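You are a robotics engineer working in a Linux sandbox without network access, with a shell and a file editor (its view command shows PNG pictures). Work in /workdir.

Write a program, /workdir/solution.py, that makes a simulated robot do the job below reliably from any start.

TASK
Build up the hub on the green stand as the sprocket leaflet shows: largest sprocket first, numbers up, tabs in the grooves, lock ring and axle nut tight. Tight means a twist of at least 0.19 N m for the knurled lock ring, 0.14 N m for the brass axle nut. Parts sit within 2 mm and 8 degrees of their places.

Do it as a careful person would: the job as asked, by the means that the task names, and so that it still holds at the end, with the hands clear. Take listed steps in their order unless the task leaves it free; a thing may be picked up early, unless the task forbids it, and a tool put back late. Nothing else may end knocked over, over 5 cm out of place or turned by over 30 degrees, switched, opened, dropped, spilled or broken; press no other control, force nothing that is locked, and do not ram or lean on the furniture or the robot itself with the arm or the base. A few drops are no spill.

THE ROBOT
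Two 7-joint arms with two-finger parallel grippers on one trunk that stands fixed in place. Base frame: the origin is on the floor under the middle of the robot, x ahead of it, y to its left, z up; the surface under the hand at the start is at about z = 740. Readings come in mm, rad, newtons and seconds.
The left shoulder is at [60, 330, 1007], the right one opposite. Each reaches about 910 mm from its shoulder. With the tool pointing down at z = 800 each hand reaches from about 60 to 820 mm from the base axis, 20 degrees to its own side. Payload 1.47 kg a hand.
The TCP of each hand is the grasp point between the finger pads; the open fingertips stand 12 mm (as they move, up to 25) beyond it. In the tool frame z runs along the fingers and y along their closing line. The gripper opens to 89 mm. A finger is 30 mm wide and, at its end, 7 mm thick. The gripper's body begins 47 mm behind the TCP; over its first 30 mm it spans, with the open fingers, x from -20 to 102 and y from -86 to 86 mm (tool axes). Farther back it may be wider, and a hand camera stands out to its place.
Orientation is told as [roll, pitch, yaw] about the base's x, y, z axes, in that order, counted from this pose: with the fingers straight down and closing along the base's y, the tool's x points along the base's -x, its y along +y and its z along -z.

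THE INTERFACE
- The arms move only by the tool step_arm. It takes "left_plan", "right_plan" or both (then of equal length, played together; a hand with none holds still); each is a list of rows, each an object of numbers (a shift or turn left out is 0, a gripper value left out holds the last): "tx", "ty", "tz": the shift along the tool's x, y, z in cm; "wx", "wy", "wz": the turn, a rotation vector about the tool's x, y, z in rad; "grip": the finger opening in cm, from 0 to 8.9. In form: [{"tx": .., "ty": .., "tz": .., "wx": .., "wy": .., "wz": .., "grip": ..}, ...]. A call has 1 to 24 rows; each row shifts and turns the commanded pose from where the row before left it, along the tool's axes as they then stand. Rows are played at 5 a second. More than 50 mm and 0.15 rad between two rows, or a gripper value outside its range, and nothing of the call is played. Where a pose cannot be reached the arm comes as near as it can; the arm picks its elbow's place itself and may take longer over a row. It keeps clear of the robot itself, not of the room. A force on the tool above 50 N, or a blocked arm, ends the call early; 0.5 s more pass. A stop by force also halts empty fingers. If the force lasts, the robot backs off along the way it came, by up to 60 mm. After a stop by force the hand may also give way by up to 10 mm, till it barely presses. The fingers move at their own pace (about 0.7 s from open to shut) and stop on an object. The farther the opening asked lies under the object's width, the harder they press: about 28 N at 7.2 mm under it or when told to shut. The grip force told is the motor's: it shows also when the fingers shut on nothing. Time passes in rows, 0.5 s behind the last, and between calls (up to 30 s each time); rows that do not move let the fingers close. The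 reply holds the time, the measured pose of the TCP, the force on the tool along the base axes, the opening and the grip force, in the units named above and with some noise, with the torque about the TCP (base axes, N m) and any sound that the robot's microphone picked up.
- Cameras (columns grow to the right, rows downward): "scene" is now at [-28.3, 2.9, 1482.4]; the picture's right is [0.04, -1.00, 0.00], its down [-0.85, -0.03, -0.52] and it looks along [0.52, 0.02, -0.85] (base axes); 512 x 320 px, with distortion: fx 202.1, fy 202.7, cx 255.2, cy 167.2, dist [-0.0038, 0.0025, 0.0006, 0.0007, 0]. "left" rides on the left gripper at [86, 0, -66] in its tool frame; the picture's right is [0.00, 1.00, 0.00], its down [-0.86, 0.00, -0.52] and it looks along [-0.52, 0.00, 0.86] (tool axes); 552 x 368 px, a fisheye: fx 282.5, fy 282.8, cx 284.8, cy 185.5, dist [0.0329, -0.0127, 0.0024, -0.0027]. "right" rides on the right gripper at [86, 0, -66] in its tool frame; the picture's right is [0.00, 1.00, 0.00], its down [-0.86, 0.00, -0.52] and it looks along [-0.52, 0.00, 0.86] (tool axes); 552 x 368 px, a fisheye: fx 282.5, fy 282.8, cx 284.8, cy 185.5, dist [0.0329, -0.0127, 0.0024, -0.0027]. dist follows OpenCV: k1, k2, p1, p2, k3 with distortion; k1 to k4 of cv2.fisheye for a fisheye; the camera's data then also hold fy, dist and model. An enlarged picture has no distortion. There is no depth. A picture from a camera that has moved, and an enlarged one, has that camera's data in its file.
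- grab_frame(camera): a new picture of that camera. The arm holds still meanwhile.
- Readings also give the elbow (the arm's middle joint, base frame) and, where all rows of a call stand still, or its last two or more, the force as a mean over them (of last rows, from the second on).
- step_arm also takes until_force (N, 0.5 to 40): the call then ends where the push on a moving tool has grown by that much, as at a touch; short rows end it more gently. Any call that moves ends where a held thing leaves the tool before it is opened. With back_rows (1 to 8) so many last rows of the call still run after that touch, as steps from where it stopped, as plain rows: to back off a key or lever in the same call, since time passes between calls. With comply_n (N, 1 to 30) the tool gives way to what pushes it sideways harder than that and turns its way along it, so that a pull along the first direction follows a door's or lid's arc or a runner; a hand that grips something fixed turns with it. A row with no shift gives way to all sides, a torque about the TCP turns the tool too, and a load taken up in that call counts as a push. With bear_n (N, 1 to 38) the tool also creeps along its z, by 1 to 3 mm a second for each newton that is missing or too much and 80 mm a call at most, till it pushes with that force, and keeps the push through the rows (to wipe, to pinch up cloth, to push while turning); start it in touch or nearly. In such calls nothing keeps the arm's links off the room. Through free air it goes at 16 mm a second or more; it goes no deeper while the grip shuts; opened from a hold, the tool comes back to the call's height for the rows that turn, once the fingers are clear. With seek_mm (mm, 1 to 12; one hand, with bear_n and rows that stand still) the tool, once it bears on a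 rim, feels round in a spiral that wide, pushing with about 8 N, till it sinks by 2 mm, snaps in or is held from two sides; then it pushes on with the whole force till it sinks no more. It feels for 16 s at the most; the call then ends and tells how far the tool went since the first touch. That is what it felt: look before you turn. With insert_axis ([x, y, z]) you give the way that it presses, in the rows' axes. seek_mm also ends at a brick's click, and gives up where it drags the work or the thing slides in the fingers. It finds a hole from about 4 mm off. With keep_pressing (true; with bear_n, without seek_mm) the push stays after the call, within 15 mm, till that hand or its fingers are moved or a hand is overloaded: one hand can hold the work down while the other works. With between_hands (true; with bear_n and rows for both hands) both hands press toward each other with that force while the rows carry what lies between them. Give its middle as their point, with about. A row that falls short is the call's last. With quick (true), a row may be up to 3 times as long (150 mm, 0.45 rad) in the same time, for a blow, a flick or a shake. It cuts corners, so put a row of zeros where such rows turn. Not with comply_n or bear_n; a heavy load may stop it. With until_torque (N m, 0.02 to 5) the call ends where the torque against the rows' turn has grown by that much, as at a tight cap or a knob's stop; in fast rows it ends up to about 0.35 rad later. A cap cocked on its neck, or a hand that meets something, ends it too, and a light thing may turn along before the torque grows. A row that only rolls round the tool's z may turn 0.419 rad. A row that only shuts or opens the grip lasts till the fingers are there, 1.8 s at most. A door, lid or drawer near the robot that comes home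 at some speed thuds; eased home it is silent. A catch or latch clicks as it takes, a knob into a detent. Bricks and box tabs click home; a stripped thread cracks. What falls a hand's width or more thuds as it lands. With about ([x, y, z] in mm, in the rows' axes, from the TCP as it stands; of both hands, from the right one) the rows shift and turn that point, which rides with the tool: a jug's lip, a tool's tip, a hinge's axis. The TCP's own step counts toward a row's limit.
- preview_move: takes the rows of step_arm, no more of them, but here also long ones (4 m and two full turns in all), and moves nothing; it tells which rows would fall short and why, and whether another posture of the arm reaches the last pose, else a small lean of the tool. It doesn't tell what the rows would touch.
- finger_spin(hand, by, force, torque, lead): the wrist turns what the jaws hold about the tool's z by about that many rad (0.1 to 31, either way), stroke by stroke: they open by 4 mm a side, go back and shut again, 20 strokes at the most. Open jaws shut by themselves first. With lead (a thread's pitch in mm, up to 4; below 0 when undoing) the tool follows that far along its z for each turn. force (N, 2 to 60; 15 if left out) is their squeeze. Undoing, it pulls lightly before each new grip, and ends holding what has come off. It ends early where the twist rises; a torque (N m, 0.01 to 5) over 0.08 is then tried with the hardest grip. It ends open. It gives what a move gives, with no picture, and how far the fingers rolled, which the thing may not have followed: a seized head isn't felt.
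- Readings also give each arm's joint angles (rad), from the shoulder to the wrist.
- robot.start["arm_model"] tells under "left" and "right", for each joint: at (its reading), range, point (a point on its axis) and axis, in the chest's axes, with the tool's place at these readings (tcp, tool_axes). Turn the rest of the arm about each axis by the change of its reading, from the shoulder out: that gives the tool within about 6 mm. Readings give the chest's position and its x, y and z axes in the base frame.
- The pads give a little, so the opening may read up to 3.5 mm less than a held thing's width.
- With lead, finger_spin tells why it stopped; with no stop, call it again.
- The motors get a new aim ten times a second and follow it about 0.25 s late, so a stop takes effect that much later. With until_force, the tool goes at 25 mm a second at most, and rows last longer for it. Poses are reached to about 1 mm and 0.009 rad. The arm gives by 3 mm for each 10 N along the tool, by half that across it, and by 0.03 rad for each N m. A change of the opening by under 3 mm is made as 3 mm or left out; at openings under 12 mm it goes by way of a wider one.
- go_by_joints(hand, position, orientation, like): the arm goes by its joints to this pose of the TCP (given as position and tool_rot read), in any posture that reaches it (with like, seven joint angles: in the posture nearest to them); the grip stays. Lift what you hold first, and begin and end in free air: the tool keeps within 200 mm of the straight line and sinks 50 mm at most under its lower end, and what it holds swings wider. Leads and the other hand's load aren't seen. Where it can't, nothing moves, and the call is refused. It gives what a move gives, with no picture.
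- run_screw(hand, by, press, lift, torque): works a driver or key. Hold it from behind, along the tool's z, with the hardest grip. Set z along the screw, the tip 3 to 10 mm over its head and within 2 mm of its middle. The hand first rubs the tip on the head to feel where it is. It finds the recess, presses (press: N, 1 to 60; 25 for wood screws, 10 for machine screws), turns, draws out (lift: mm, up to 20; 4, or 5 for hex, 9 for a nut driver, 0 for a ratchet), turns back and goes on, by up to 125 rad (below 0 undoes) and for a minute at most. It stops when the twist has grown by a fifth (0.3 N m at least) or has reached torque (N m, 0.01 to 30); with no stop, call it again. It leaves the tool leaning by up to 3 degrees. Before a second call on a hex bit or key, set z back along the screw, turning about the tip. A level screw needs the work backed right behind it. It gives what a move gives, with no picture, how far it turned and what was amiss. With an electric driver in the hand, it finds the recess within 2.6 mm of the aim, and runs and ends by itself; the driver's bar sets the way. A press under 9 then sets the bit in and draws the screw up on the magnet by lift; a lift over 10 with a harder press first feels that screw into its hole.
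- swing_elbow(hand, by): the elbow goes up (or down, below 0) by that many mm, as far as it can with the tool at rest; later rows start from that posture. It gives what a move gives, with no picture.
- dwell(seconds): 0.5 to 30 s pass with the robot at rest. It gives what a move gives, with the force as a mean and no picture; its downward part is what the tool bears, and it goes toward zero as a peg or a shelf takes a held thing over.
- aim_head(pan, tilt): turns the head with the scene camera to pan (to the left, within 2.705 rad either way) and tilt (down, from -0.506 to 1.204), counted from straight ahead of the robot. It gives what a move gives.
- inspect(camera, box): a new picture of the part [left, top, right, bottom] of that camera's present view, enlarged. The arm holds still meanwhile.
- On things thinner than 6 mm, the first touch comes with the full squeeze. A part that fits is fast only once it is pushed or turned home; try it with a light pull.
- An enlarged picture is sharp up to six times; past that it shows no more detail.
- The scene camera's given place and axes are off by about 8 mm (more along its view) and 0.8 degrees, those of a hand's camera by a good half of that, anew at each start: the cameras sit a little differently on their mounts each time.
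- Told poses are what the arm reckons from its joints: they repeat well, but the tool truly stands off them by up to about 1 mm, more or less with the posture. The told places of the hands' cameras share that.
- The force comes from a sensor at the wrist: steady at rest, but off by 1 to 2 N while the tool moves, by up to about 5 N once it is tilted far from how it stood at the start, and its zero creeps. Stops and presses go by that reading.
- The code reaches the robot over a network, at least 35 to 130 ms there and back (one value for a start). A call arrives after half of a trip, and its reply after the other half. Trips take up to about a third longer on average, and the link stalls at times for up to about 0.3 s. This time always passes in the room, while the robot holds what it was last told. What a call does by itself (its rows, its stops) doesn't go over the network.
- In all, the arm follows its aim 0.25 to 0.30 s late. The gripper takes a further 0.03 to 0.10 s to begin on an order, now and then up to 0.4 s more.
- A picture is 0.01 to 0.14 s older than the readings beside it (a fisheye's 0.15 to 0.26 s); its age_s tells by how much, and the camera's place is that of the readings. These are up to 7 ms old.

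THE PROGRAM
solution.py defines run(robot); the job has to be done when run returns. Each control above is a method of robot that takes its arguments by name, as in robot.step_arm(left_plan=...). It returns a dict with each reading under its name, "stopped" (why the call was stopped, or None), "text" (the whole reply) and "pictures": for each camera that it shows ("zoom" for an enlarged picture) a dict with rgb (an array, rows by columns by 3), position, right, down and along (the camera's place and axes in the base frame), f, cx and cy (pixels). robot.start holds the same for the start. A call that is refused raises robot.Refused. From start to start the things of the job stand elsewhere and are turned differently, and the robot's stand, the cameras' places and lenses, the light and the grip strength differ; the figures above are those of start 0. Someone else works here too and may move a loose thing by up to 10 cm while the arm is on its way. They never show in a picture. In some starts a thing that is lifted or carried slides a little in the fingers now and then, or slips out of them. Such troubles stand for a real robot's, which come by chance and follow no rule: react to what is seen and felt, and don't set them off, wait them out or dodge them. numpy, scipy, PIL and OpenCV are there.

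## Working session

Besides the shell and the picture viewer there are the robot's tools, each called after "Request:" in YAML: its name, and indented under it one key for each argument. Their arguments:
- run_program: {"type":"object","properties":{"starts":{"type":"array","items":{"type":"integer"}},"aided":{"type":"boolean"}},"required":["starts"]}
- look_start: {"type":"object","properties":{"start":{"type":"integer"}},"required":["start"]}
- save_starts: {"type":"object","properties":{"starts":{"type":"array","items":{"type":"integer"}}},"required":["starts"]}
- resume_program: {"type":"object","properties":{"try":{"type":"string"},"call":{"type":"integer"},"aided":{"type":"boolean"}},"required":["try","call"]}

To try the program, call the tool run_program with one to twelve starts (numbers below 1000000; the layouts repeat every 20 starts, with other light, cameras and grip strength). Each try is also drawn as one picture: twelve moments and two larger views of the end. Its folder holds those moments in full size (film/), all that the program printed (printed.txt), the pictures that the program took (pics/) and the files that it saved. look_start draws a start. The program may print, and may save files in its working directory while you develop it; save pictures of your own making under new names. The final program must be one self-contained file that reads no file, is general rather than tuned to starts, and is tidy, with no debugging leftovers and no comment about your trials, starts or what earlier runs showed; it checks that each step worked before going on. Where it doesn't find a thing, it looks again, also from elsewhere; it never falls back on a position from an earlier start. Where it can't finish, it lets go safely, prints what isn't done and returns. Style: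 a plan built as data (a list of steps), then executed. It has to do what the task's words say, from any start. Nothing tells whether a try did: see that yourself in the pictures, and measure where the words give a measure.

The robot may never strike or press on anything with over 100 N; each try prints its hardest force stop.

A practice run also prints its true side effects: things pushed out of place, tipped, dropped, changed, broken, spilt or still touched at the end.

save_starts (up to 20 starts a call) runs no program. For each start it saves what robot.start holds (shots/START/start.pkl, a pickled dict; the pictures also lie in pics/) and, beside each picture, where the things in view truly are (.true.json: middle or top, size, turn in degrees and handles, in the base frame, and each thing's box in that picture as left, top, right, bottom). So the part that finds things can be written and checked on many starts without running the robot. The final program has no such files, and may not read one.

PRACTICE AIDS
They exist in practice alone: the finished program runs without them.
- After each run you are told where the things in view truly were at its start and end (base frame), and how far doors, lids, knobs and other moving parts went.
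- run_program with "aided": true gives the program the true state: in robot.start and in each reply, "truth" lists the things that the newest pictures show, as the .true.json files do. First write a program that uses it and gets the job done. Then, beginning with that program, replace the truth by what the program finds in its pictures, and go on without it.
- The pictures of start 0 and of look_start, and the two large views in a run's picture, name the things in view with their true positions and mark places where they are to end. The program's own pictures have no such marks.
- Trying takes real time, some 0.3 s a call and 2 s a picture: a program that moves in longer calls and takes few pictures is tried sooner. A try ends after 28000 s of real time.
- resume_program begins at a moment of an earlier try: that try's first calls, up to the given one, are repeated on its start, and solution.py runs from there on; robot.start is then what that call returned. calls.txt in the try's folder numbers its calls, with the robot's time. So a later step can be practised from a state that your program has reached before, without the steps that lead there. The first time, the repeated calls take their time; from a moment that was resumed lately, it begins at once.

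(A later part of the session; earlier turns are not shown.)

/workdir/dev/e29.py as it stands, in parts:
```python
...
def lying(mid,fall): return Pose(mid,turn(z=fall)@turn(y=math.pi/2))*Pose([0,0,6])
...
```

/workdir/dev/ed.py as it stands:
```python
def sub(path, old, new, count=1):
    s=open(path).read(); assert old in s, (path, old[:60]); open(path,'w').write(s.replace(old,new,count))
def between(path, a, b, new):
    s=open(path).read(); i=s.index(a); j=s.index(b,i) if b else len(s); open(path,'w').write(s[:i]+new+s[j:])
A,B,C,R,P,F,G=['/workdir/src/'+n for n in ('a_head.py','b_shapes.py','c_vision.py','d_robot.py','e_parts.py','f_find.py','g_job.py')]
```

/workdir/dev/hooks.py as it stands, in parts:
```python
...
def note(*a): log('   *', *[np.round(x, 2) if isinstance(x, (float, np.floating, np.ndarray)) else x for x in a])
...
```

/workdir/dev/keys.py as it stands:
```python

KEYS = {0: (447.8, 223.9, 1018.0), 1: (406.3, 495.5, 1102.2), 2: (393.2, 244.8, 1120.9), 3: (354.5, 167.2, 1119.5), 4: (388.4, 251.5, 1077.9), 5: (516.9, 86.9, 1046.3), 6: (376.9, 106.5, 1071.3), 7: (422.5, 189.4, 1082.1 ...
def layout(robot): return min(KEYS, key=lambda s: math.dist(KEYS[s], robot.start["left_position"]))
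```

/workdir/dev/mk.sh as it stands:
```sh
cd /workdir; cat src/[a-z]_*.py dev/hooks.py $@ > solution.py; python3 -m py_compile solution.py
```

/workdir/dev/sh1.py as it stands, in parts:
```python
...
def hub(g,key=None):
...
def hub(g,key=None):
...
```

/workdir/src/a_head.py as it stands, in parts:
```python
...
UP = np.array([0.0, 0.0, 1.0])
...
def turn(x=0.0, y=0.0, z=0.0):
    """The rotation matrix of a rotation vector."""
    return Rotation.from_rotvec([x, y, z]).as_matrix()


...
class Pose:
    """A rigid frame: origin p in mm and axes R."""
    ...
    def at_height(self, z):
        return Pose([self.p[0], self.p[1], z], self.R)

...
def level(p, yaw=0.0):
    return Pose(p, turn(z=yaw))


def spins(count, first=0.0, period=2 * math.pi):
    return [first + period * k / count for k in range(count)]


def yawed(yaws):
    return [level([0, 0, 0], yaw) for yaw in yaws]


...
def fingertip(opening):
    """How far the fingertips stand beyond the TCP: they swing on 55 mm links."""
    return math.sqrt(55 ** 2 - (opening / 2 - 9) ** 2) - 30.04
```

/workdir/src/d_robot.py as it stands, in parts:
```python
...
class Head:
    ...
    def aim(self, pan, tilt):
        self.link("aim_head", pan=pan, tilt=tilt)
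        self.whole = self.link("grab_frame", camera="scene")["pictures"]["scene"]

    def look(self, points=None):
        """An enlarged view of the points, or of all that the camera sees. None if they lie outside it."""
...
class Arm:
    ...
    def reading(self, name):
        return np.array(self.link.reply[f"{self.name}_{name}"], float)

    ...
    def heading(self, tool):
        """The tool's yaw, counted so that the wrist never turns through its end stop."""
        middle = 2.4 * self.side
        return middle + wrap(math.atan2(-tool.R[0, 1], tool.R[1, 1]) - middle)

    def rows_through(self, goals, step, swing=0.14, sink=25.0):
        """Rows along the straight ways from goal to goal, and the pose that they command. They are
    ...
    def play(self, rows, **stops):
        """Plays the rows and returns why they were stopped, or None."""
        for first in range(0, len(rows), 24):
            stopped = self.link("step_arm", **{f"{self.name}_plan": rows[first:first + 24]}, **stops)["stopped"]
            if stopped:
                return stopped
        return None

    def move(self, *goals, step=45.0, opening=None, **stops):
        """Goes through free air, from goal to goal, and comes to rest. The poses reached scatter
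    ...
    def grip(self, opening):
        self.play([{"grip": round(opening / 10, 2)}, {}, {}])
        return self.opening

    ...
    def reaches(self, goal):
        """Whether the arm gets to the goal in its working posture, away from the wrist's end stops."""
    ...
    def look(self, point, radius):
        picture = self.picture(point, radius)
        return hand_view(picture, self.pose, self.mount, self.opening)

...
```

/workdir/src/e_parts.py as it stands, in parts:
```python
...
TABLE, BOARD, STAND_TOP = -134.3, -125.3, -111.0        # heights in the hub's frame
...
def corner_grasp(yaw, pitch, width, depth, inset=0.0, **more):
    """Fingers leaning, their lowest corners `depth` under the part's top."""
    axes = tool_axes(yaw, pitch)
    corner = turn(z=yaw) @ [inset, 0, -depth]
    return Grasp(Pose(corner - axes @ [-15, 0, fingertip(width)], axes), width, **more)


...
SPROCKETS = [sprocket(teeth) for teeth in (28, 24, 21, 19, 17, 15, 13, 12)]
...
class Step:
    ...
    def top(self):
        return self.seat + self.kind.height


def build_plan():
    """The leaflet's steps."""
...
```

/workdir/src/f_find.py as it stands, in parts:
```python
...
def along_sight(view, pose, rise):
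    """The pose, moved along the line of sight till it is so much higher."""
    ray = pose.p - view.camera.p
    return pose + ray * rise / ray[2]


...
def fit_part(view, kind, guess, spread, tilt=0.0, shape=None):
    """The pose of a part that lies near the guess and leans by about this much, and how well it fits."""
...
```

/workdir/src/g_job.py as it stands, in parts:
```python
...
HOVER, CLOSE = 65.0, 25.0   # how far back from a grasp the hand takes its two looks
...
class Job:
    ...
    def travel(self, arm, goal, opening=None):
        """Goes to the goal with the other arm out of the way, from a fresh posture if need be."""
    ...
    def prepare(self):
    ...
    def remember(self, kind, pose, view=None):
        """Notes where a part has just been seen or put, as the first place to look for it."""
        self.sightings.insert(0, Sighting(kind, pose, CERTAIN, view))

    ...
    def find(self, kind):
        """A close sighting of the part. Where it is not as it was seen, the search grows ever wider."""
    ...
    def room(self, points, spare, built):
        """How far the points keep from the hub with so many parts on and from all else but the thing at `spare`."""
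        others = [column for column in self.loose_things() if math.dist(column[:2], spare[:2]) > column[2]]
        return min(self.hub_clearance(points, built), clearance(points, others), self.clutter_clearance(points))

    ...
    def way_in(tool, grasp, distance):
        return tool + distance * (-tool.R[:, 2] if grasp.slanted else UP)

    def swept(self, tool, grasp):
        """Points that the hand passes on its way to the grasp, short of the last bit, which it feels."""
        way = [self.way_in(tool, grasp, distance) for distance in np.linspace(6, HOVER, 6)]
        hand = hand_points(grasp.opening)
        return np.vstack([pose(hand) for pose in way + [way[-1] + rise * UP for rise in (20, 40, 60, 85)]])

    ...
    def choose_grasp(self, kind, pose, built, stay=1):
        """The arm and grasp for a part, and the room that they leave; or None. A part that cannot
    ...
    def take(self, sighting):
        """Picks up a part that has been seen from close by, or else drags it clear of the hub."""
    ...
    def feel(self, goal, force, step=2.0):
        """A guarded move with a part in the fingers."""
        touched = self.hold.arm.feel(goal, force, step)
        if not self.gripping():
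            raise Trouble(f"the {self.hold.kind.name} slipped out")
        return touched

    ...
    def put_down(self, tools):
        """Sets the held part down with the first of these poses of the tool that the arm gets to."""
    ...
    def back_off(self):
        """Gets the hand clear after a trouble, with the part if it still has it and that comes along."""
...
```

```bash
cd /workdir; for f in runs/042_start2/log.txt runs/042_start3/log.txt; do echo $f; grep "EXP\|LAID\|LOST" $f | cut -c1-110; done; grep -n -B12 -m1 "EXP 12 0.14 0" runs/042_start2/log.txt | cut -c1-200; grep -n "text" start0/* 2>/dev/null | head -3
```

```text
runs/042_start2/log.txt
   * LAID [ 111.51  -44.68 -122.83] 0.0
   * EXP 12 0.14 0 OK [-1.5   0.4   0.54  1.    1.5   0.54 20.4 ]
   * EXP 12 0.14 2.5 OK [-2.02  3.5   0.54  1.6   7.5   0.54 21.6 ]
   * EXP 12 0.14 5 NO [ -1.4    5.    -1.66   1.    11.8  -11.46   0.1 ]
   * EXP 12 0.22 0 OK [-1.42  0.3   0.54  1.2   3.5   0.54 21.9 ]
   * EXP 12 0.22 2.5 OK [-1.37  3.8   0.54  1.2   4.5   0.54 21.9 ]
   * EXP 12 0.22 5 OK [-1.43  8.6   0.54  1.1  13.4   0.54 22.  ]
   * EXP 12 0.32 0 NO [-1.18  0.3  -7.66  3.4   5.1  -7.86  0.1 ]
   * EXP 12 0.32 2.5 NO [-1.62  3.5  -8.86  3.8   1.2  -8.86  0.1 ]
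   * EXP 12 0.32 5 OK [-1.52  8.4   0.54  1.4   7.6   0.54 22.2 ]
   * EXP 12 0.14 0 OK [-1.47  0.3   0.54  1.    5.3   0.54 21.8 ]
   * EXP 12 0.14 2.5 OK [-1.49  2.8   0.54  1.1   8.5   0.54 25.2 ]
   * EXP 12 0.14 5 OK [-1.76  8.4   0.54  1.7   5.5   0.54 20.9 ]
   * EXP 12 0.22 0 NO [-1.31 -0.1  -7.86  3.1   4.6  -8.36  0.1 ]
   * EXP 12 0.22 2.5 OK [-1.41  3.6   0.54  1.    6.    0.54 22.3 ]
   * EXP 12 0.22 5 OK [-1.76  7.7   0.54  1.8  10.8   0.54 20.8 ]
   * EXP 12 0.32 0 NO [-1.44 -0.1  -7.66  3.3   5.2  -7.86  0.  ]
   * EXP 12 0.32 2.5 OK [-1.66  2.4   0.54  1.3   8.    0.54 21.8 ]
   * EXP 12 0.32 5 OK [-2.07  6.6   0.54  2.1   5.3   0.54 20.6 ]
   * EXP 12 0.14 0 OK [-1.82 -0.3   0.54  1.3   2.1   0.54 22.1 ]
   * EXP 12 0.14 2.5 OK [-1.66  3.5   0.54  1.2   4.4   0.54 21.7 ]
   * EXP 12 0.14 5 OK [-1.74  7.9   0.54  1.4  10.6   0.54 25.4 ]
   * EXP 12 0.22 0 OK [-1.61 -0.3   0.54  1.1   2.4   0.54 21.4 ]
   * EXP 12 0.22 2.5 NO [-1.23  3.   -8.36  4.    1.3  -8.36  0.  ]
   * EXP 12 0.22 5 NO [-1.54  8.   -1.16  2.1   9.6  -8.36  0.  ]
   * EXP 12 0.32 0 NO [-1.86  0.2  -7.86  3.7   5.6  -8.36  0.  ]
   * EXP 12 0.32 2.5 NO [-1.62  3.1   0.54  1.3   6.2  -8.86  0.  ]
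   * EXP 12 0.32 5 NO [-1.54  8.1   0.54  1.5   9.2  -8.86  0.1 ]
   * LAID [  15.9   107.6  -121.08] 0.0
runs/042_start3/log.txt
   * LAID [ 112.62  -43.49 -123.05] 0.0
   * EXP 15 0.14 0 NO [-1.75  0.3  -7.79  4.9   6.1  -8.19  0.1 ]
   * EXP 15 0.14 2.5 OK [-2.14  3.3   0.11  1.9   3.6   0.11 27.1 ]
   * EXP 15 0.14 5 OK [-2.16  6.7   0.11  1.8  10.3   0.11 27.1 ]
   * EXP 15 0.22 0 OK [-1.51  0.2   0.11  1.6   2.9   0.11 27.1 ]
   * EXP 15 0.22 2.5 OK [-1.81  2.7   0.11  1.6   7.1   0.11 27.4 ]
   * EXP 15 0.22 5 OK [-1.72  7.7   0.11  2.1  11.7   0.11 27.5 ]
   * EXP 15 0.32 0 NO [-1.72  0.2  -7.49  4.5   5.9  -8.19  0.  ]
   * EXP 15 0.32 2.5 NO [ -1.72   3.3  -11.09   5.2    1.2   -7.79   0.  ]
   * EXP 15 0.32 5 OK [-2.01  6.7   0.11  1.9   6.3   0.11 27.1 ]
   * EXP 15 0.14 0 OK [-1.76  0.    0.11  1.5   2.5   0.11 26.8 ]
   * EXP 15 0.14 2.5 OK [-2.1   3.6   0.11  1.7   5.4   0.11 27.5 ]
   * EXP 15 0.14 5 NO [-1.83  4.3  -0.89  1.    8.2  -7.79  0.2 ]
   * EXP 15 0.22 0 NO [-1.98  0.3   0.11  2.    3.3  -8.19  0.  ]
   * EXP 15 0.22 2.5 OK [-1.93  3.5   0.11  1.9   3.3   0.11 26.8 ]
   * EXP 15 0.22 5 OK [-2.09  8.1   0.11  2.1  11.2   0.11 26.9 ]
   * EXP 15 0.32 0 NO [-1.9   0.   -7.49  4.9  -0.1  -7.79  0.1 ]
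   * EXP 15 0.32 2.5 OK [-1.59  4.9   0.11  2.1   6.    0.11 26.9 ]
   * EXP 15 0.32 5 NO [-2.15  7.5   0.11  2.    9.5  -7.79  0.5 ]
   * EXP 15 0.14 0 OK [-1.43  0.4   0.11  1.5   5.8   0.11 27.6 ]
   * EXP 15 0.14 2.5 NO [-1.68  3.2  -0.59  1.8   5.   -8.19  0.  ]
   * EXP 15 0.14 5 NO [-1.73 10.4  -0.89  1.    9.5  -9.79  0.  ]
   * EXP 15 0.22 0 OK [-1.49  0.1   0.11  1.6   2.9   0.11 27.3 ]
   * EXP 15 0.22 2.5 NO [-1.84  3.1  -6.79  4.9   3.2  -8.49  0.1 ]
44-#57 t=74.7 step r n=21  p[548.2, -36.8, 805.4] r[0.002, 0.004, -1.745] F[-0.4, 0.0, -0.2] T[0.0, -0.05, 0.0] w=53.3 gf=24.7 q7=-0.677  
45-#58 t=80.1 step r n=24 {'until_force': 3} p[547.8, -36.0, 771.5] r[0.002, 0.004, -1.745] F[-0.3, -0.1, 0.3] T[0.01, -0.02, 0.0] w=53.3 gf=24.6 q7=-0.656 STOP 24 (right): F 
46-#59 t=81.5 step r n=3  p[547.8, -36.0, 771.5] r[0.002, 0.004, -1.745] F[-0.3, -0.2, -0.1] T[0.03, -0.04, 0.0] w=58.3 gf=0.1 q7=-0.656  
47-#60 t=83.0 step r n=5  p[547.9, -36.2, 816.4] r[0.002, 0.004, -1.745] F[-0.7, 0.1, -0.2] T[-0.03, -0.1, 0.0] w=58.3 gf=0.1 q7=-0.682  
48-#62 t=85.3 step r n=5  p[548.8, -26.4, 839.4] r[0.002, 0.218, -1.742] F[-0.4, -0.1, -0.2] T[0.01, -0.05, -0.02] w=78.5 gf=0.1 q7=-0.852  
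49-   * look 12-tooth sprocket [546.63 -36.04 750.94] 0.0 0.0 0.72
50-   * LAID [ 111.51  -44.68 -122.83] 0.0
51-#65 t=89.5 step r n=5  p[548.2, -24.7, 795.8] r[0.0, 0.135, -1.744] F[-0.3, -0.1, -0.3] T[0.02, -0.05, -0.01] w=58.3 gf=0.1 q7=-0.75  
52-#67 t=90.8 step r n=3  p[548.7, -24.7, 778.9] r[-0.002, 0.141, -1.743] F[-0.2, 0.0, 0.1] T[0.0, -0.03, 0.0] w=58.3 gf=0.1 q7=-0.75  
53-#68 t=92.7 step r n=7 {'until_force': 2.5} p[548.7, -24.7, 772.3] r[-0.002, 0.141, -1.743] F[-1.0, 0.0, 0.4] T[-0.02, -0.09, -0.02] w=58.3 gf=0.0 q7=-0.747 STOP 7 (right): F 
54-#69 t=94.0 step r n=3  p[548.9, -24.6, 773.3] r[0.0, 0.141, -1.743] F[-0.1, 0.0, 1.5] T[-0.03, -0.09, -0.01] w=53.3 gf=20.9 q7=-0.747  
55-#70 t=96.0 step r n=7  p[548.0, -25.0, 783.7] r[-0.002, 0.141, -1.743] F[-0.4, 0.1, -0.2] T[-0.01, -0.06, -0.02] w=53.3 gf=20.4 q7=-0.752  
56:   * EXP 12 0.14 0 OK [-1.5   0.4   0.54  1.    1.5   0.54 20.4 ]
```

```bash
cd /workdir; sed -n 440,490p runs/045_start403/calls.txt | tr '\n' ';'; python3 - <<'EOF'
import cv2,numpy as np
ims=[cv2.imread(f'/workdir/runs/044_start313/pics/{n:03d}_zoom.png') for n in (15,371)]
ims.append(cv2.imread('/workdir/runs/044_start313/pics/391_zoom.png'))
cv2.imwrite('/tmp/a.png',np.hstack(ims))
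EOF
```

```text
440 765.3 s preview_move;441 766.9 s step_arm;442 767.0 s inspect;443 768.1 s preview_move;444 769.9 s step_arm;445 769.9 s inspect;446 771.2 s preview_move;447 773.1 s step_arm;448 773.2 s inspect;449 780.3 s preview_move;450 784.1 s step_arm;451 784.1 s preview_move;452 787.5 s step_arm;453 787.6 s inspect;454 795.0 s preview_move;455 798.1 s step_arm;456 798.2 s preview_move;457 801.4 s step_arm;458 801.4 s inspect;459 808.8 s preview_move;460 810.9 s step_arm;461 811.0 s inspect;462 818.0 s preview_move;463 821.5 s step_arm;464 821.6 s inspect;465 821.9 s preview_move;466 824.4 s step_arm;467 824.5 s inspect;468 825.5 s preview_move;469 831.1 s step_arm;470 833.7 s step_arm;471 833.7 s inspect;472 835.3 s step_arm;473 837.5 s step_arm;474 839.0 s step_arm;475 840.4 s step_arm;476 845.8 s step_arm;477 849.2 s step_arm;478 850.1 s preview_move;479 852.3 s step_arm;480 853.6 s step_arm;481 859.0 s step_arm;482 859.1 s preview_move;483 863.5 s step_arm;484 863.5 s inspect;485 870.6 s preview_move;486 874.0 s step_arm;487 874.0 s inspect;488 874.2 s preview_move;489 877.2 s step_arm;490 877.3 s inspect;
```

View /tmp/a.png

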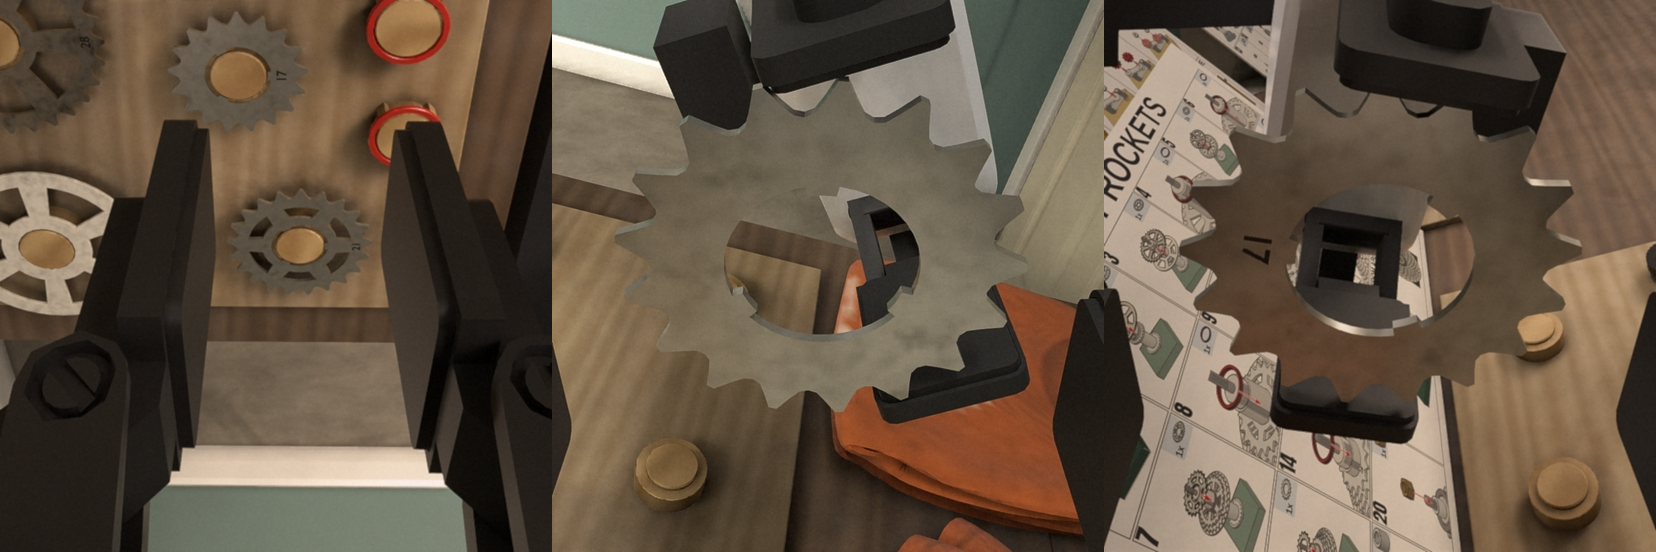

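```bash
cd /workdir; cat > dev/t13.py <<'EOF'

def subplan(kinds):
    full, plan = build_plan(), []
    for kind in kinds:
        step = [s for s in full if s.kind is kind][0]; full.remove(step)
        plan.append(step)
    return plan + full

def lay(job, x, y):
    hold = job.hold; lying = hold.arm.aim * hold.part
    goal = level(job.bench([x, y, BOARD + hold.kind.height]), lying.yaw)
    tools = [goal * turn_ * hold.part.inv for turn_ in yawed([0, .5, -.5, 1, -1, 2, -2, 3])]
    job.put_down([t for t in tools if hold.arm.reaches(t) and job.room(job.swept(t, hold.grasp), [0, 0], 0) > 2])

BASE = dict(pitch=0.16, inset=0, press=0, squeeze=8, gap=6, vertex=0, bear=0, roll=0)
VARIANTS = [dict(), dict(pitch=0, inset=15), dict(pitch=0, inset=15, press=4), dict(pitch=0.07), dict(inset=-2.5), dict(squeeze=2),
            dict(gap=3.5, press=-0.6), dict(vertex=1), dict(bear=10), dict(pitch=0.07, inset=4, press=2), dict(pitch=0.7, inset=-1)]
LIMIT = 16 * 60

def trial(job, arm, kind, pose, v, heading):
    n = 12 if kind.corners >= 19 else 18; w = kind.grasps[0].width / (math.cos(math.pi / n) if v['vertex'] else 1)
    grasps = [corner_grasp(yaw, v['pitch'], w, 4, v['inset']) for yaw in spins(n, math.pi / 2 + math.pi / n * (1 - v['vertex']))]
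    grasp = min(grasps, key=lambda g: abs(arm.heading(pose * g.tool) - heading))
    tool = pose * grasp.tool * Pose(R=turn(x=v['roll']))
    arm.move(tool + 7 * UP, opening=w + v['gap'])
    arm.feel(tool + -2 * UP, 2.5, step=1.5); top = arm.aim
    if v['press']: rows, arm.aim = arm.rows_through([top + -v['press'] * UP], 2); arm.play(rows + [{}, {}])
    if v['bear']: arm.play([{}] * 6, bear_n=v['bear'])
    z0 = arm.pose.p[2]
    out = [arm.pose([-15, 0, fingertip(arm.opening)])[2] - pose.p[2], arm.reading("wrist_force")[2], 100 * arm.pose.R[2, 1], 10 * arm.pose.R[:, 0] @ arm.reading("torque")]
    if v['bear']: arm.play([{"grip": round((w - v['squeeze']) / 10, 2)}, {}, {}], bear_n=v['bear'])
    else: arm.grip(w - v['squeeze'])
    dw = arm.opening - w
    out += [dw, arm.pose.p[2] - z0, arm.reading("wrist_force")[2], 10 * arm.pose.R[:, 0] @ arm.reading("torque")]
    arm.aim = Pose(arm.pose.p, top.R); held = 0
    if dw > -3.5 and arm.reading("finger_force") > 6:
        rows, arm.aim = arm.rows_through([top + 8 * UP], 4); up = top + 24 * UP
        more, arm.aim = arm.rows_through([up], 8); st = arm.play(rows + more + [{}] * 2)
        if arm.reading("finger_force") > 6 and not st:
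            held = 1
            sway = [up * Pose([0, 20 * s, 0], turn(0.1 * s, 0.15 * s, 0.3 * s)) for s in (1, -1, 1, -1)] + [up]
            rows, arm.aim = arm.rows_through(sway, 20); st = arm.play(rows + [{}] * 2)
            if arm.reading("finger_force") > 6 and not st: held = 2
        out += [arm.opening - w]
        arm.aim = Pose(arm.pose.p, top.R)
        if held == 2: arm.feel(top + 1.5 * UP, 3, step=4)
    arm.grip(w + 6); arm.aim = Pose(arm.pose.p, top.R)
    note('EXP', kind.name[:2], {k: x for k, x in v.items() if x != BASE[k]}, 'held', held, np.array(out))

def run(robot):
    K = {k.corners: k for k in SPROCKETS}; L = layout(robot); t0 = _time.time()
    kind = K[{3: 12, 2: 15, 7: 13, 0: 17}.get(L, 12)]
    job = Job(robot, subplan([kind])); job.prepare()
    rng = np.random.default_rng(L)
    job.take(job.find(kind)); lay(job, 112, -45)
    s = job.find(kind); pose = s.pose; z = pose.p[2]; note('LAID', pose.p - job.hub.p, pose.tilt)
    arm, grasp, _ = job.choose_grasp(kind, pose, 0); first = arm.heading(pose * grasp.tool)
    while True:
        for k in rng.permutation(len(VARIANTS)):
            if _time.time() - t0 > LIMIT: return
            try:
                grasp = min(kind.low_grasps, key=lambda g: abs(arm.heading(pose * g.tool) - first))
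                arm.move(arm.aim.at_height(job.way_in(pose * grasp.tool, grasp, CLOSE).p[2]), job.way_in(pose * grasp.tool, grasp, CLOSE))
                view = arm.look(pose.p, kind.radius + 20)
                new, sup = fit_part(view, kind, level(pose.p, pose.yaw).at_height(z), 16)
                if sup < 0.5 or abs(new.p[2] - z) > 3:
                    note('LOST', sup, new.p); job.remember(kind, pose); pose = job.find(kind).pose
                    if pose.tilt > 0.06 or math.dist(pose.p, s.pose.p) > 25:
                        job.remember(kind, pose); job.take(job.find(kind)); job.hold.part = job.hold.part; lay(job, 112, -45); pose = job.find(kind).pose
                    pose = level(pose.p, pose.yaw); job.travel(arm, pose * grasp.tool + 60 * UP)
                    continue
                pose = level(along_sight(view, new, z - new.p[2]).p, new.yaw)
                trial(job, arm, kind, pose, {**BASE, **VARIANTS[k]}, first + rng.uniform(-0.3, 0.3))
            except Trouble as e:
                note('TROUBLE', e); job.back_off()
EOF
sh dev/mk.sh dev/keys.py dev/t13.py; python3 - <<'EOF'
import pickle,math
exec(open('/workdir/dev/keys.py').read())
EOF
```

```text
(no output)
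```

Request:
run_program:
  starts: [403,2]
  aided: true

```text
start 403: the program ran to its end; ended at 411 s after 260 calls; force stops 0; side effects: none; picture: runs/046_start403/film.png
truly, at the start (base frame, mm): spoke guard middle [568.0, 270.0, 762.0], turned -90.0 degrees; twenty-eight-tooth sprocket middle [572.0, 120.0, 762.0], turned -90.0 degrees; spacer ring middle [352.0, 181.0, 760.0], turned -90.0 degrees; twenty-four-tooth sprocket middle [575.0, -340.0, 762.0], turned -90.0 degrees; spacer ring middle [358.0, 111.0, 760.0], turned -90.0 degrees; twenty-one-tooth sprocket middle [410.0, 265.0, 762.0], turned -90.0 degrees; spacer ring middle [358.0, 41.0, 760.0], turned -90.0 degrees; nineteen-tooth sprocket middle [585.0, -210.0, 762.0], turned -90.0 degrees; spacer ring middle [358.0, -123.0, 760.0], turned -90.0 degrees; seventeen-tooth sprocket middle [445.0, 139.0, 762.0], turned -90.0 degrees; spacer ring middle [365.0, -190.0, 760.0], turned -90.0 degrees; fifteen-tooth sprocket middle [485.0, -191.0, 762.0], turned -90.0 degrees; spacer ring middle [368.0, -258.0, 760.0], turned -90.0 degrees; thirteen-tooth sprocket middle [362.0, -41.0, 762.0], turned -90.0 degrees; spacer ring middle [380.0, -326.0, 760.0], turned -90.0 degrees; twelve-tooth sprocket middle [468.0, -286.0, 762.0], turned -90.0 degrees
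truly, at the end (base frame, mm): spoke guard middle [568.0, 270.0, 762.0], turned -90.0 degrees; twenty-eight-tooth sprocket middle [572.0, 120.0, 762.0], turned -90.0 degrees; spacer ring middle [352.0, 182.0, 760.0], turned -90.0 degrees; twenty-four-tooth sprocket middle [575.0, -340.0, 762.0], turned -90.0 degrees; spacer ring middle [358.0, 112.0, 760.0], turned -90.0 degrees; twenty-one-tooth sprocket middle [410.0, 265.0, 762.0], turned -90.0 degrees; spacer ring middle [358.0, 42.0, 760.0], turned -90.0 degrees; nineteen-tooth sprocket middle [585.0, -210.0, 762.0], turned -90.0 degrees; spacer ring middle [358.0, -122.0, 760.0], turned -90.0 degrees; seventeen-tooth sprocket middle [445.0, 139.0, 762.0], turned -90.0 degrees; spacer ring middle [365.0, -190.0, 760.0], turned -90.0 degrees; fifteen-tooth sprocket middle [485.0, -191.0, 762.0], turned -90.0 degrees; spacer ring middle [368.0, -258.0, 760.0], turned -90.0 degrees; thirteen-tooth sprocket middle [362.0, -41.0, 762.0], turned -90.0 degrees; spacer ring middle [380.0, -326.0, 760.0], turned -90.0 degrees; twelve-tooth sprocket middle [601.0, -60.0, 750.0], turned -18.0 degrees

start 2: the program ran to its end; ended at 440 s after 259 calls; force stops 0; side effects: none; picture: runs/046_start2/film.png
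truly, at the start (base frame, mm): spoke guard middle [518.0, 320.0, 762.0], turned -90.0 degrees; twenty-eight-tooth sprocket middle [522.0, 170.0, 762.0], turned -90.0 degrees; spacer ring middle [302.0, 231.0, 760.0], turned -90.0 degrees; twenty-four-tooth sprocket middle [525.0, -290.0, 762.0], turned -90.0 degrees; spacer ring middle [308.0, 161.0, 760.0], turned -90.0 degrees; twenty-one-tooth sprocket middle [360.0, 315.0, 762.0], turned -90.0 degrees; spacer ring middle [308.0, 91.0, 760.0], turned -90.0 degrees; nineteen-tooth sprocket middle [535.0, -160.0, 762.0], turned -90.0 degrees; spacer ring middle [308.0, -73.0, 760.0], turned -90.0 degrees; seventeen-tooth sprocket middle [395.0, 189.0, 762.0], turned -90.0 degrees; spacer ring middle [315.0, -141.0, 760.0], turned -90.0 degrees; fifteen-tooth sprocket middle [435.0, -141.0, 762.0], turned -90.0 degrees; spacer ring middle [318.0, -209.0, 760.0], turned -90.0 degrees; thirteen-tooth sprocket middle [312.0, 9.0, 762.0], turned -90.0 degrees; spacer ring middle [330.0, -277.0, 760.0], turned -90.0 degrees; twelve-tooth sprocket middle [418.0, -236.0, 762.0], turned -90.0 degrees
truly, at the end (base frame, mm): spoke guard middle [518.0, 320.0, 762.0], turned -90.0 degrees; twenty-eight-tooth sprocket middle [522.0, 170.0, 762.0], turned -90.0 degrees; spacer ring middle [302.0, 231.0, 760.0], turned -90.0 degrees; twenty-four-tooth sprocket middle [525.0, -290.0, 762.0], turned -90.0 degrees; spacer ring middle [308.0, 161.0, 760.0], turned -90.0 degrees; twenty-one-tooth sprocket middle [360.0, 315.0, 762.0], turned -90.0 degrees; spacer ring middle [308.0, 91.0, 760.0], turned -90.0 degrees; nineteen-tooth sprocket middle [535.0, -160.0, 762.0], turned -90.0 degrees; spacer ring middle [308.0,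 -73.0, 760.0], turned -90.0 degrees; seventeen-tooth sprocket middle [395.0, 189.0, 762.0], turned -90.0 degrees; spacer ring middle [315.0, -141.0, 760.0], turned -90.0 degrees; fifteen-tooth sprocket middle [555.0, -34.0, 750.0], turned -146.0 degrees; spacer ring middle [318.0, -209.0, 760.0], turned -90.0 degrees; thirteen-tooth sprocket middle [312.0, 9.0, 762.0], turned -90.0 degrees; spacer ring middle [330.0, -277.0, 760.0], turned -90.0 degrees; twelve-tooth sprocket middle [418.0, -236.0, 762.0], turned -90.0 degrees
```

```bash
cd /workdir; for s in 403 2; do echo $s; grep "LAID\|LOST\|TROUBLE" runs/046_start$s/log.txt | cut -c1-120;  grep "EXP" runs/046_start$s/log.txt | cut -c9-150 | sort -s -t'}' -k1,1; done
```

```text
403
   * LAID [ 113.54  -44.39 -123.11] 0.0
   * TROUBLE the right arm did not get there: it fell short
   * LOST 0.3 [610.5  -91.09 751.17]
   * LOST 0.24 [603.08 -67.86 751.28]
   * TROUBLE the right arm did not get there: it fell short
   * TROUBLE the right arm did not get there: it fell short
   * TROUBLE the right arm did not get there: it fell short
 12 {} held 1 [-1.69  0.    0.2   0.05  0.44  1.1   2.1   0.34 -7.96]
 12 {} held 0 [-1.83 -0.2  -0.2  -0.23  0.44  1.3   2.1  -0.63 -7.96]
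 12 {'bear': 10} held 2 [-2.22  9.8   0.4   1.82  0.44  1.7   9.7   2.45  0.44]
 12 {'bear': 10} held 0 [-2.39  7.8   0.49  0.44 -1.66  2.2   8.6   1.6  -7.66]
 12 {'inset': -2.5} held 0 [-1.87  0.3  -0.   -0.21 -7.96  3.8   5.8   0.18]
 12 {'inset': -2.5} held 0 [-1.96 -0.1   0.2  -0.33 -7.66  4.    4.8  -0.22]
 12 {'pitch': 0, 'inset': 15} held 0 [-1.64  0.4   0.2   0.14 -7.96  4.    4.9   0.57]
 12 {'pitch': 0, 'inset': 15} held 0 [-1.78 -0.1  -0.3  -0.57 -7.66  3.6   5.3  -0.93]
 12 {'pitch': 0, 'inset': 15, 'press': 4} held 0 [-2.05  5.2   0.4  -0.18 -8.66  4.2  11.3   0.49]
 12 {'pitch': 0.07} held 0 [-1.9   0.1   0.2  -0.51 -7.66  3.9   5.3  -0.22]
 12 {'pitch': 0.07, 'inset': 4, 'press': 2} held 0 [ -1.88   2.9    0.    -0.75 -10.06   4.5    0.8   -0.42]
 12 {'pitch': 0.07, 'inset': 4, 'press': 2} held 0 [-1.84  2.7   0.3   0.39 -7.66  3.8   6.9  -0.88]
 12 {'pitch': 0.7, 'inset': -1} held 0 [-1.79 -0.1  -0.15 -0.55 -8.36  1.5   2.9  -0.28]
 12 {'pitch': 0.7, 'inset': -1} held 0 [-1.98 -0.2   0.   -0.78 -8.36  3.7   0.1  -0.94]
 12 {'press': -0.6, 'gap': 3.5} held 0 [-1.85 -0.4   0.2  -0.49 -8.66  3.6   0.9  -0.41]
 12 {'press': -0.6, 'gap': 3.5} held 1 [-1.9  -0.5   0.   -0.33  0.44  0.7   0.1  -0.62 -8.36]
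 12 {'squeeze': 2} held 2 [-1.99  0.5   0.    0.14  0.44  1.2   1.9  -0.1   0.44]
 12 {'squeeze': 2} held 0 [-1.72 -0.1  -0.49 -0.65 -1.66  3.    1.2   0.18]
 12 {'vertex': 1} held 0 [-1.56 -0.1   0.3  -0.33 -8.07  3.5   4.8   0.23]
 12 {'vertex': 1} held 0 [-1.87 -0.3  -0.   -0.54 -7.77  3.8   5.3  -0.52]
2
   * LAID [ 111.61  -43.95 -122.56] 0.0
   * TROUBLE the right arm did not get there: it fell short
   * TROUBLE the right arm did not get there: it fell short
   * TROUBLE the right arm did not get there: it fell short
   * TROUBLE the right arm did not get there: it fell short
   * TROUBLE the right arm did not get there: it fell short
   * TROUBLE the right arm did not get there: it fell short
   * TROUBLE the right arm did not get there: it fell short
   * TROUBLE the right arm did not get there: it fell short
   * TROUBLE the right arm did not get there: it fell short
 15 {'bear': 10} held 0 [-2.36  7.1   0.   -0.36 -0.99  2.4  11.6   1.12 -7.69]
 15 {'bear': 10} held 1 [-2.18  6.1  -0.2  -0.64 -1.49  2.3   6.7  -0.31 -9.39]
 15 {'inset': -2.5} held 0 [-0.38  0.1   0.4  -0.1  -8.19  3.2   3.3  -0.28]
 15 {'inset': -2.5} held 0 [ -0.92  -0.2   -0.    -0.17 -11.09   4.6    4.9   -0.4 ]
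 15 {'inset': -2.5} held 0 [-2.    0.2  -0.2  -0.18 -7.69  4.6   6.2   0.22]
 15 {'pitch': 0, 'inset': 15} held 0 [-1.76  0.2  -0.2  -0.54 -7.49  4.6   6.7  -0.23]
 15 {'pitch': 0, 'inset': 15} held 0 [-1.91 -0.1  -0.3   0.33 -7.69  4.7   6.8  -1.29]
 15 {'pitch': 0, 'inset': 15, 'press': 4} held 0 [-2.01  6.5  -0.4   0.1  -9.89  5.5  13.7  -1.4 ]
 15 {'pitch': 0.07} held 0 [ 1.6  -0.1  -0.2  -0.05 -7.49  1.5   2.2  -0.51]
 15 {'pitch': 0.07} held 0 [-1.91  0.1  -0.5  -0.23 -7.69  4.7   6.2  -1.09]
 15 {'pitch': 0.07, 'inset': 4, 'press': 2} held 0 [ -2.1    3.5    0.    -0.78 -13.69   6.4    0.4   -0.75]
 15 {'pitch': 0.07, 'inset': 4, 'press': 2} held 0 [ -2.07   2.6    0.2    0.26 -11.09   5.7    9.5   -1.24]
 15 {'pitch': 0.07, 'inset': 4, 'press': 2} held 0 [-2.03  3.3   0.    0.13 -8.19  5.3  -0.3  -0.09]
 15 {'pitch': 0.7, 'inset': -1} held 0 [-1.93  0.3  -0.15 -0.34 -7.69  4.3   1.6   0.11]
 15 {'pitch': 0.7, 'inset': -1} held 0 [ -1.88   0.2    0.    -0.24 -14.19   5.     1.8   -0.64]
 15 {'press': -0.6, 'gap': 3.5} held 2 [-2.   -0.3  -0.   -0.02  0.21  0.8  -0.3   0.09  0.21]
 15 {'press': -0.6, 'gap': 3.5} held 1 [-1.99 -0.1   0.2   0.56  0.21  1.    0.    0.31 -8.19]
 15 {'squeeze': 2} held 1 [-1.99  0.5  -0.   -0.03  0.21  1.7   7.   -3.03 -2.69]
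 15 {'squeeze': 2} held 2 [-2.07 -0.2   0.   -0.11  0.21  2.    3.7  -0.96  0.21]
 15 {'squeeze': 2} held 2 [-1.87 -0.1  -0.2   0.07  0.21  1.3   4.1   1.52  0.21]
 15 {'vertex': 1} held 0 [-1.9   0.2  -0.   -0.36 -7.98  4.8   0.9  -0.27]
 15 {'vertex': 1} held 0 [-1.8   0.3   0.   -0.38 -7.48  4.4   5.    0.28]
```

```bash
cd /workdir; python3 - <<'EOF'
exec(open('/workdir/dev/ed.py').read())
T='/workdir/dev/t13.py'
between(T,'VARIANTS = [','LIMIT =','''VARIANTS = [dict(squeeze=0.3), dict(squeeze=1), dict(squeeze=1, pitch=0.3), dict(squeeze=1, pitch=0, inset=15),
            dict(squeeze=1, gap=3.5, press=-0.3), dict(squeeze=1, press=3), dict(squeeze=0.3, pitch=0.24, gap=3.5)]
''')
sub(T,'out += [dw, arm.pose.p[2] - z0,','out += [dw, float(arm.reading("finger_force")), arm.pose.p[2] - z0,')
sub(T,'''        out += [arm.opening - w]''','''        out += [arm.opening - w, float(arm.reading("finger_force"))]''')
sub(T,'arm.reading("finger_force") > 6','arm.reading("finger_force") > 2',3)
sub(T,'''    arm.grip(w + 6); arm.aim = Pose(arm.pose.p, top.R)''','''    arm.aim = arm.pose; rows, arm.aim = arm.rows_through([arm.aim + 6 * UP], 6); arm.play([{"grip": round((w + 6) / 10, 2)}] + rows + [{}] * 2); arm.aim, arm.rests = arm.pose, 1''')
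sub(T,'kind = K[{3: 12, 2: 15, 7: 13, 0: 17}.get(L, 12)]','kind = K[{3: 12, 2: 15, 7: 13, 0: 17, 5: 19}.get(L, 12)]')
EOF
grep -n -B3 "TROUBLE" runs/046_start2/log.txt | cut -c1-220 | head -24; sh dev/mk.sh dev/keys.py dev/t13.py
```

```text
57-#71 t=102.3 step r n=3  p[550.7, -33.2, 772.7] r[0.0, 0.003, 3.14] F[-0.4, 0.1, -0.2] T[-0.03, -0.05, 0.0] w=70.8 gf=0.0 q7=0.668  
58-   * EXP 15 {'pitch': 0, 'inset': 15, 'press': 4} held 0 [-2.01  6.5  -0.4   0.1  -9.89  5.5  13.7  -1.4 ]
59-#72 t=104.3 step r n=7  p[554.3, -33.9, 785.0] r[0.0, 0.159, -2.796] F[-0.3, 0.2, 0.0] T[-0.03, -0.04, -0.02] w=70.8 gf=0.0 q7=0.415  
60:   * TROUBLE the right arm did not get there: it fell short
--
89-#102 t=153.7 step r n=3  p[574.1, -27.6, 791.7] r[-0.054, 0.175, -3.054] F[-0.3, -0.1, 0.0] T[0.01, -0.05, 0.0] w=70.8 gf=0.1 q7=0.677  
90-   * EXP 15 {'squeeze': 2} held 1 [-1.99  0.5  -0.   -0.03  0.21  1.7   7.   -3.03 -2.69]
91-#103 t=155.4 step r n=6  p[573.3, -18.6, 794.7] r[-0.045, 0.192, -2.707] F[-0.4, 0.0, -0.2] T[0.0, -0.06, -0.01] w=70.8 gf=0.1 q7=0.332  
92:   * TROUBLE the right arm did not get there: it fell short
--
120-#132 t=199.3 step r n=3  p[559.6, -31.0, 772.4] r[-0.002, 0.007, -2.683] F[0.0, 0.3, -0.3] T[-0.05, -0.01, 0.0] w=70.3 gf=0.1 q7=0.29  
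121-   * EXP 15 {'pitch': 0, 'inset': 15} held 0 [-1.76  0.2  -0.2  -0.54 -7.49  4.6   6.7  -0.23]
122-#133 t=200.9 step r n=5  p[565.0, -28.3, 789.9] r[0.002, 0.162, -2.683] F[-0.4, -0.1, -0.1] T[0.0, -0.05, 0.0] w=70.3 gf=0.0 q7=0.337  
123:   * TROUBLE the right arm did not get there: it fell short
--
159-#170 t=263.4 step r n=3  p[584.6, -23.5, 775.5] r[-0.002, 0.168, -2.864] F[0.2, 0.0, -0.4] T[-0.01, 0.02, 0.0] w=70.8 gf=0.1 q7=0.564  
160-   * EXP 15 {'inset': -2.5} held 0 [ -0.92  -0.2   -0.    -0.17 -11.09   4.6    4.9   -0.4 ]
161-#171 t=264.7 step r n=4  p[577.9, -25.5, 789.4] r[-0.005, 0.159, -2.866] F[0.0, 0.0, -0.5] T[-0.01, -0.01, 0.0] w=70.8 gf=0.1 q7=0.55  
162:   * TROUBLE the right arm did not get there: it fell short
--
182-#192 t=304.7 step r n=3  p[579.4, -25.9, 774.1] r[0.002, 0.073, -3.081] F[0.0, -0.1, -0.5] T[0.02, 0.0, 0.01] w=70.3 gf=0.0 q7=0.716  
183-   * EXP 15 {'pitch': 0.07, 'inset': 4, 'press': 2} held 0 [ -2.07   2.6    0.2    0.26 -11.09   5.7    9.5   -1.24]
184-#193 t=306.7 step r n=7  p[574.9, -23.9, 787.2] r[0.004, 0.159, -2.735] F[0.2, 0.0, -0.5] T[0.0, 0.01, 0.0] w=70.3 gf=0.1 q7=0.429  
185:   * TROUBLE the right arm did not get there: it fell short
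```

Request:
run_program:
  starts: [403,2]
  aided: true

```text
start 403: the program ran to its end; ended at 429 s after 278 calls; force stops 0; side effects: none; picture: runs/047_start403/film.png
truly, at the start (base frame, mm): spoke guard middle [568.0, 270.0, 762.0], turned -90.0 degrees; twenty-eight-tooth sprocket middle [572.0, 120.0, 762.0], turned -90.0 degrees; spacer ring middle [352.0, 181.0, 760.0], turned -90.0 degrees; twenty-four-tooth sprocket middle [575.0, -340.0, 762.0], turned -90.0 degrees; spacer ring middle [358.0, 111.0, 760.0], turned -90.0 degrees; twenty-one-tooth sprocket middle [410.0, 265.0, 762.0], turned -90.0 degrees; spacer ring middle [358.0, 41.0, 760.0], turned -90.0 degrees; nineteen-tooth sprocket middle [585.0, -210.0, 762.0], turned -90.0 degrees; spacer ring middle [358.0, -123.0, 760.0], turned -90.0 degrees; seventeen-tooth sprocket middle [445.0, 139.0, 762.0], turned -90.0 degrees; spacer ring middle [365.0, -190.0, 760.0], turned -90.0 degrees; fifteen-tooth sprocket middle [485.0, -191.0, 762.0], turned -90.0 degrees; spacer ring middle [368.0, -258.0, 760.0], turned -90.0 degrees; thirteen-tooth sprocket middle [362.0, -41.0, 762.0], turned -90.0 degrees; spacer ring middle [380.0, -326.0, 760.0], turned -90.0 degrees; twelve-tooth sprocket middle [468.0, -286.0, 762.0], turned -90.0 degrees
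truly, at the end (base frame, mm): spoke guard middle [568.0, 270.0, 762.0], turned -90.0 degrees; twenty-eight-tooth sprocket middle [572.0, 120.0, 762.0], turned -90.0 degrees; spacer ring middle [352.0, 182.0, 760.0], turned -90.0 degrees; twenty-four-tooth sprocket middle [575.0, -340.0, 762.0], turned -90.0 degrees; spacer ring middle [358.0, 112.0, 760.0], turned -90.0 degrees; twenty-one-tooth sprocket middle [410.0, 265.0, 762.0], turned -90.0 degrees; spacer ring middle [358.0, 42.0, 760.0], turned -90.0 degrees; nineteen-tooth sprocket middle [585.0, -210.0, 762.0], turned -90.0 degrees; spacer ring middle [358.0, -122.0, 760.0], turned -90.0 degrees; seventeen-tooth sprocket middle [445.0, 139.0, 762.0], turned -90.0 degrees; spacer ring middle [365.0, -190.0, 760.0], turned -90.0 degrees; fifteen-tooth sprocket middle [485.0, -191.0, 762.0], turned -90.0 degrees; spacer ring middle [368.0, -258.0, 760.0], turned -90.0 degrees; thirteen-tooth sprocket middle [362.0, -41.0, 762.0], turned -90.0 degrees; spacer ring middle [380.0, -326.0, 760.0], turned -90.0 degrees; twelve-tooth sprocket middle [606.0, -88.0, 750.0], turned -129.0 degrees

start 2: the program ran to its end; ended at 357 s after 243 calls; force stops 0; side effects: none; picture: runs/047_start2/film.png
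truly, at the start (base frame, mm): spoke guard middle [518.0, 320.0, 762.0], turned -90.0 degrees; twenty-eight-tooth sprocket middle [522.0, 170.0, 762.0], turned -90.0 degrees; spacer ring middle [302.0, 231.0, 760.0], turned -90.0 degrees; twenty-four-tooth sprocket middle [525.0, -290.0, 762.0], turned -90.0 degrees; spacer ring middle [308.0, 161.0, 760.0], turned -90.0 degrees; twenty-one-tooth sprocket middle [360.0, 315.0, 762.0], turned -90.0 degrees; spacer ring middle [308.0, 91.0, 760.0], turned -90.0 degrees; nineteen-tooth sprocket middle [535.0, -160.0, 762.0], turned -90.0 degrees; spacer ring middle [308.0, -73.0, 760.0], turned -90.0 degrees; seventeen-tooth sprocket middle [395.0, 189.0, 762.0], turned -90.0 degrees; spacer ring middle [315.0, -141.0, 760.0], turned -90.0 degrees; fifteen-tooth sprocket middle [435.0, -141.0, 762.0], turned -90.0 degrees; spacer ring middle [318.0, -209.0, 760.0], turned -90.0 degrees; thirteen-tooth sprocket middle [312.0, 9.0, 762.0], turned -90.0 degrees; spacer ring middle [330.0, -277.0, 760.0], turned -90.0 degrees; twelve-tooth sprocket middle [418.0, -236.0, 762.0], turned -90.0 degrees
truly, at the end (base frame, mm): spoke guard middle [518.0, 320.0, 762.0], turned -90.0 degrees; twenty-eight-tooth sprocket middle [522.0, 170.0, 762.0], turned -90.0 degrees; spacer ring middle [302.0, 231.0, 760.0], turned -90.0 degrees; twenty-four-tooth sprocket middle [525.0, -290.0, 762.0], turned -90.0 degrees; spacer ring middle [308.0, 161.0, 760.0], turned -90.0 degrees; twenty-one-tooth sprocket middle [360.0, 315.0, 762.0], turned -90.0 degrees; spacer ring middle [308.0, 91.0, 760.0], turned -90.0 degrees; nineteen-tooth sprocket middle [535.0, -160.0, 762.0], turned -90.0 degrees; spacer ring middle [308.0,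 -73.0, 760.0], turned -90.0 degrees; seventeen-tooth sprocket middle [395.0, 189.0, 762.0], turned -90.0 degrees; spacer ring middle [315.0, -141.0, 760.0], turned -90.0 degrees; fifteen-tooth sprocket middle [540.0, -10.0, 750.0], turned -99.0 degrees; spacer ring middle [318.0, -209.0, 760.0], turned -90.0 degrees; thirteen-tooth sprocket middle [312.0, 9.0, 762.0], turned -90.0 degrees; spacer ring middle [330.0, -277.0, 760.0], turned -90.0 degrees; twelve-tooth sprocket middle [418.0, -236.0, 762.0], turned -90.0 degrees
```

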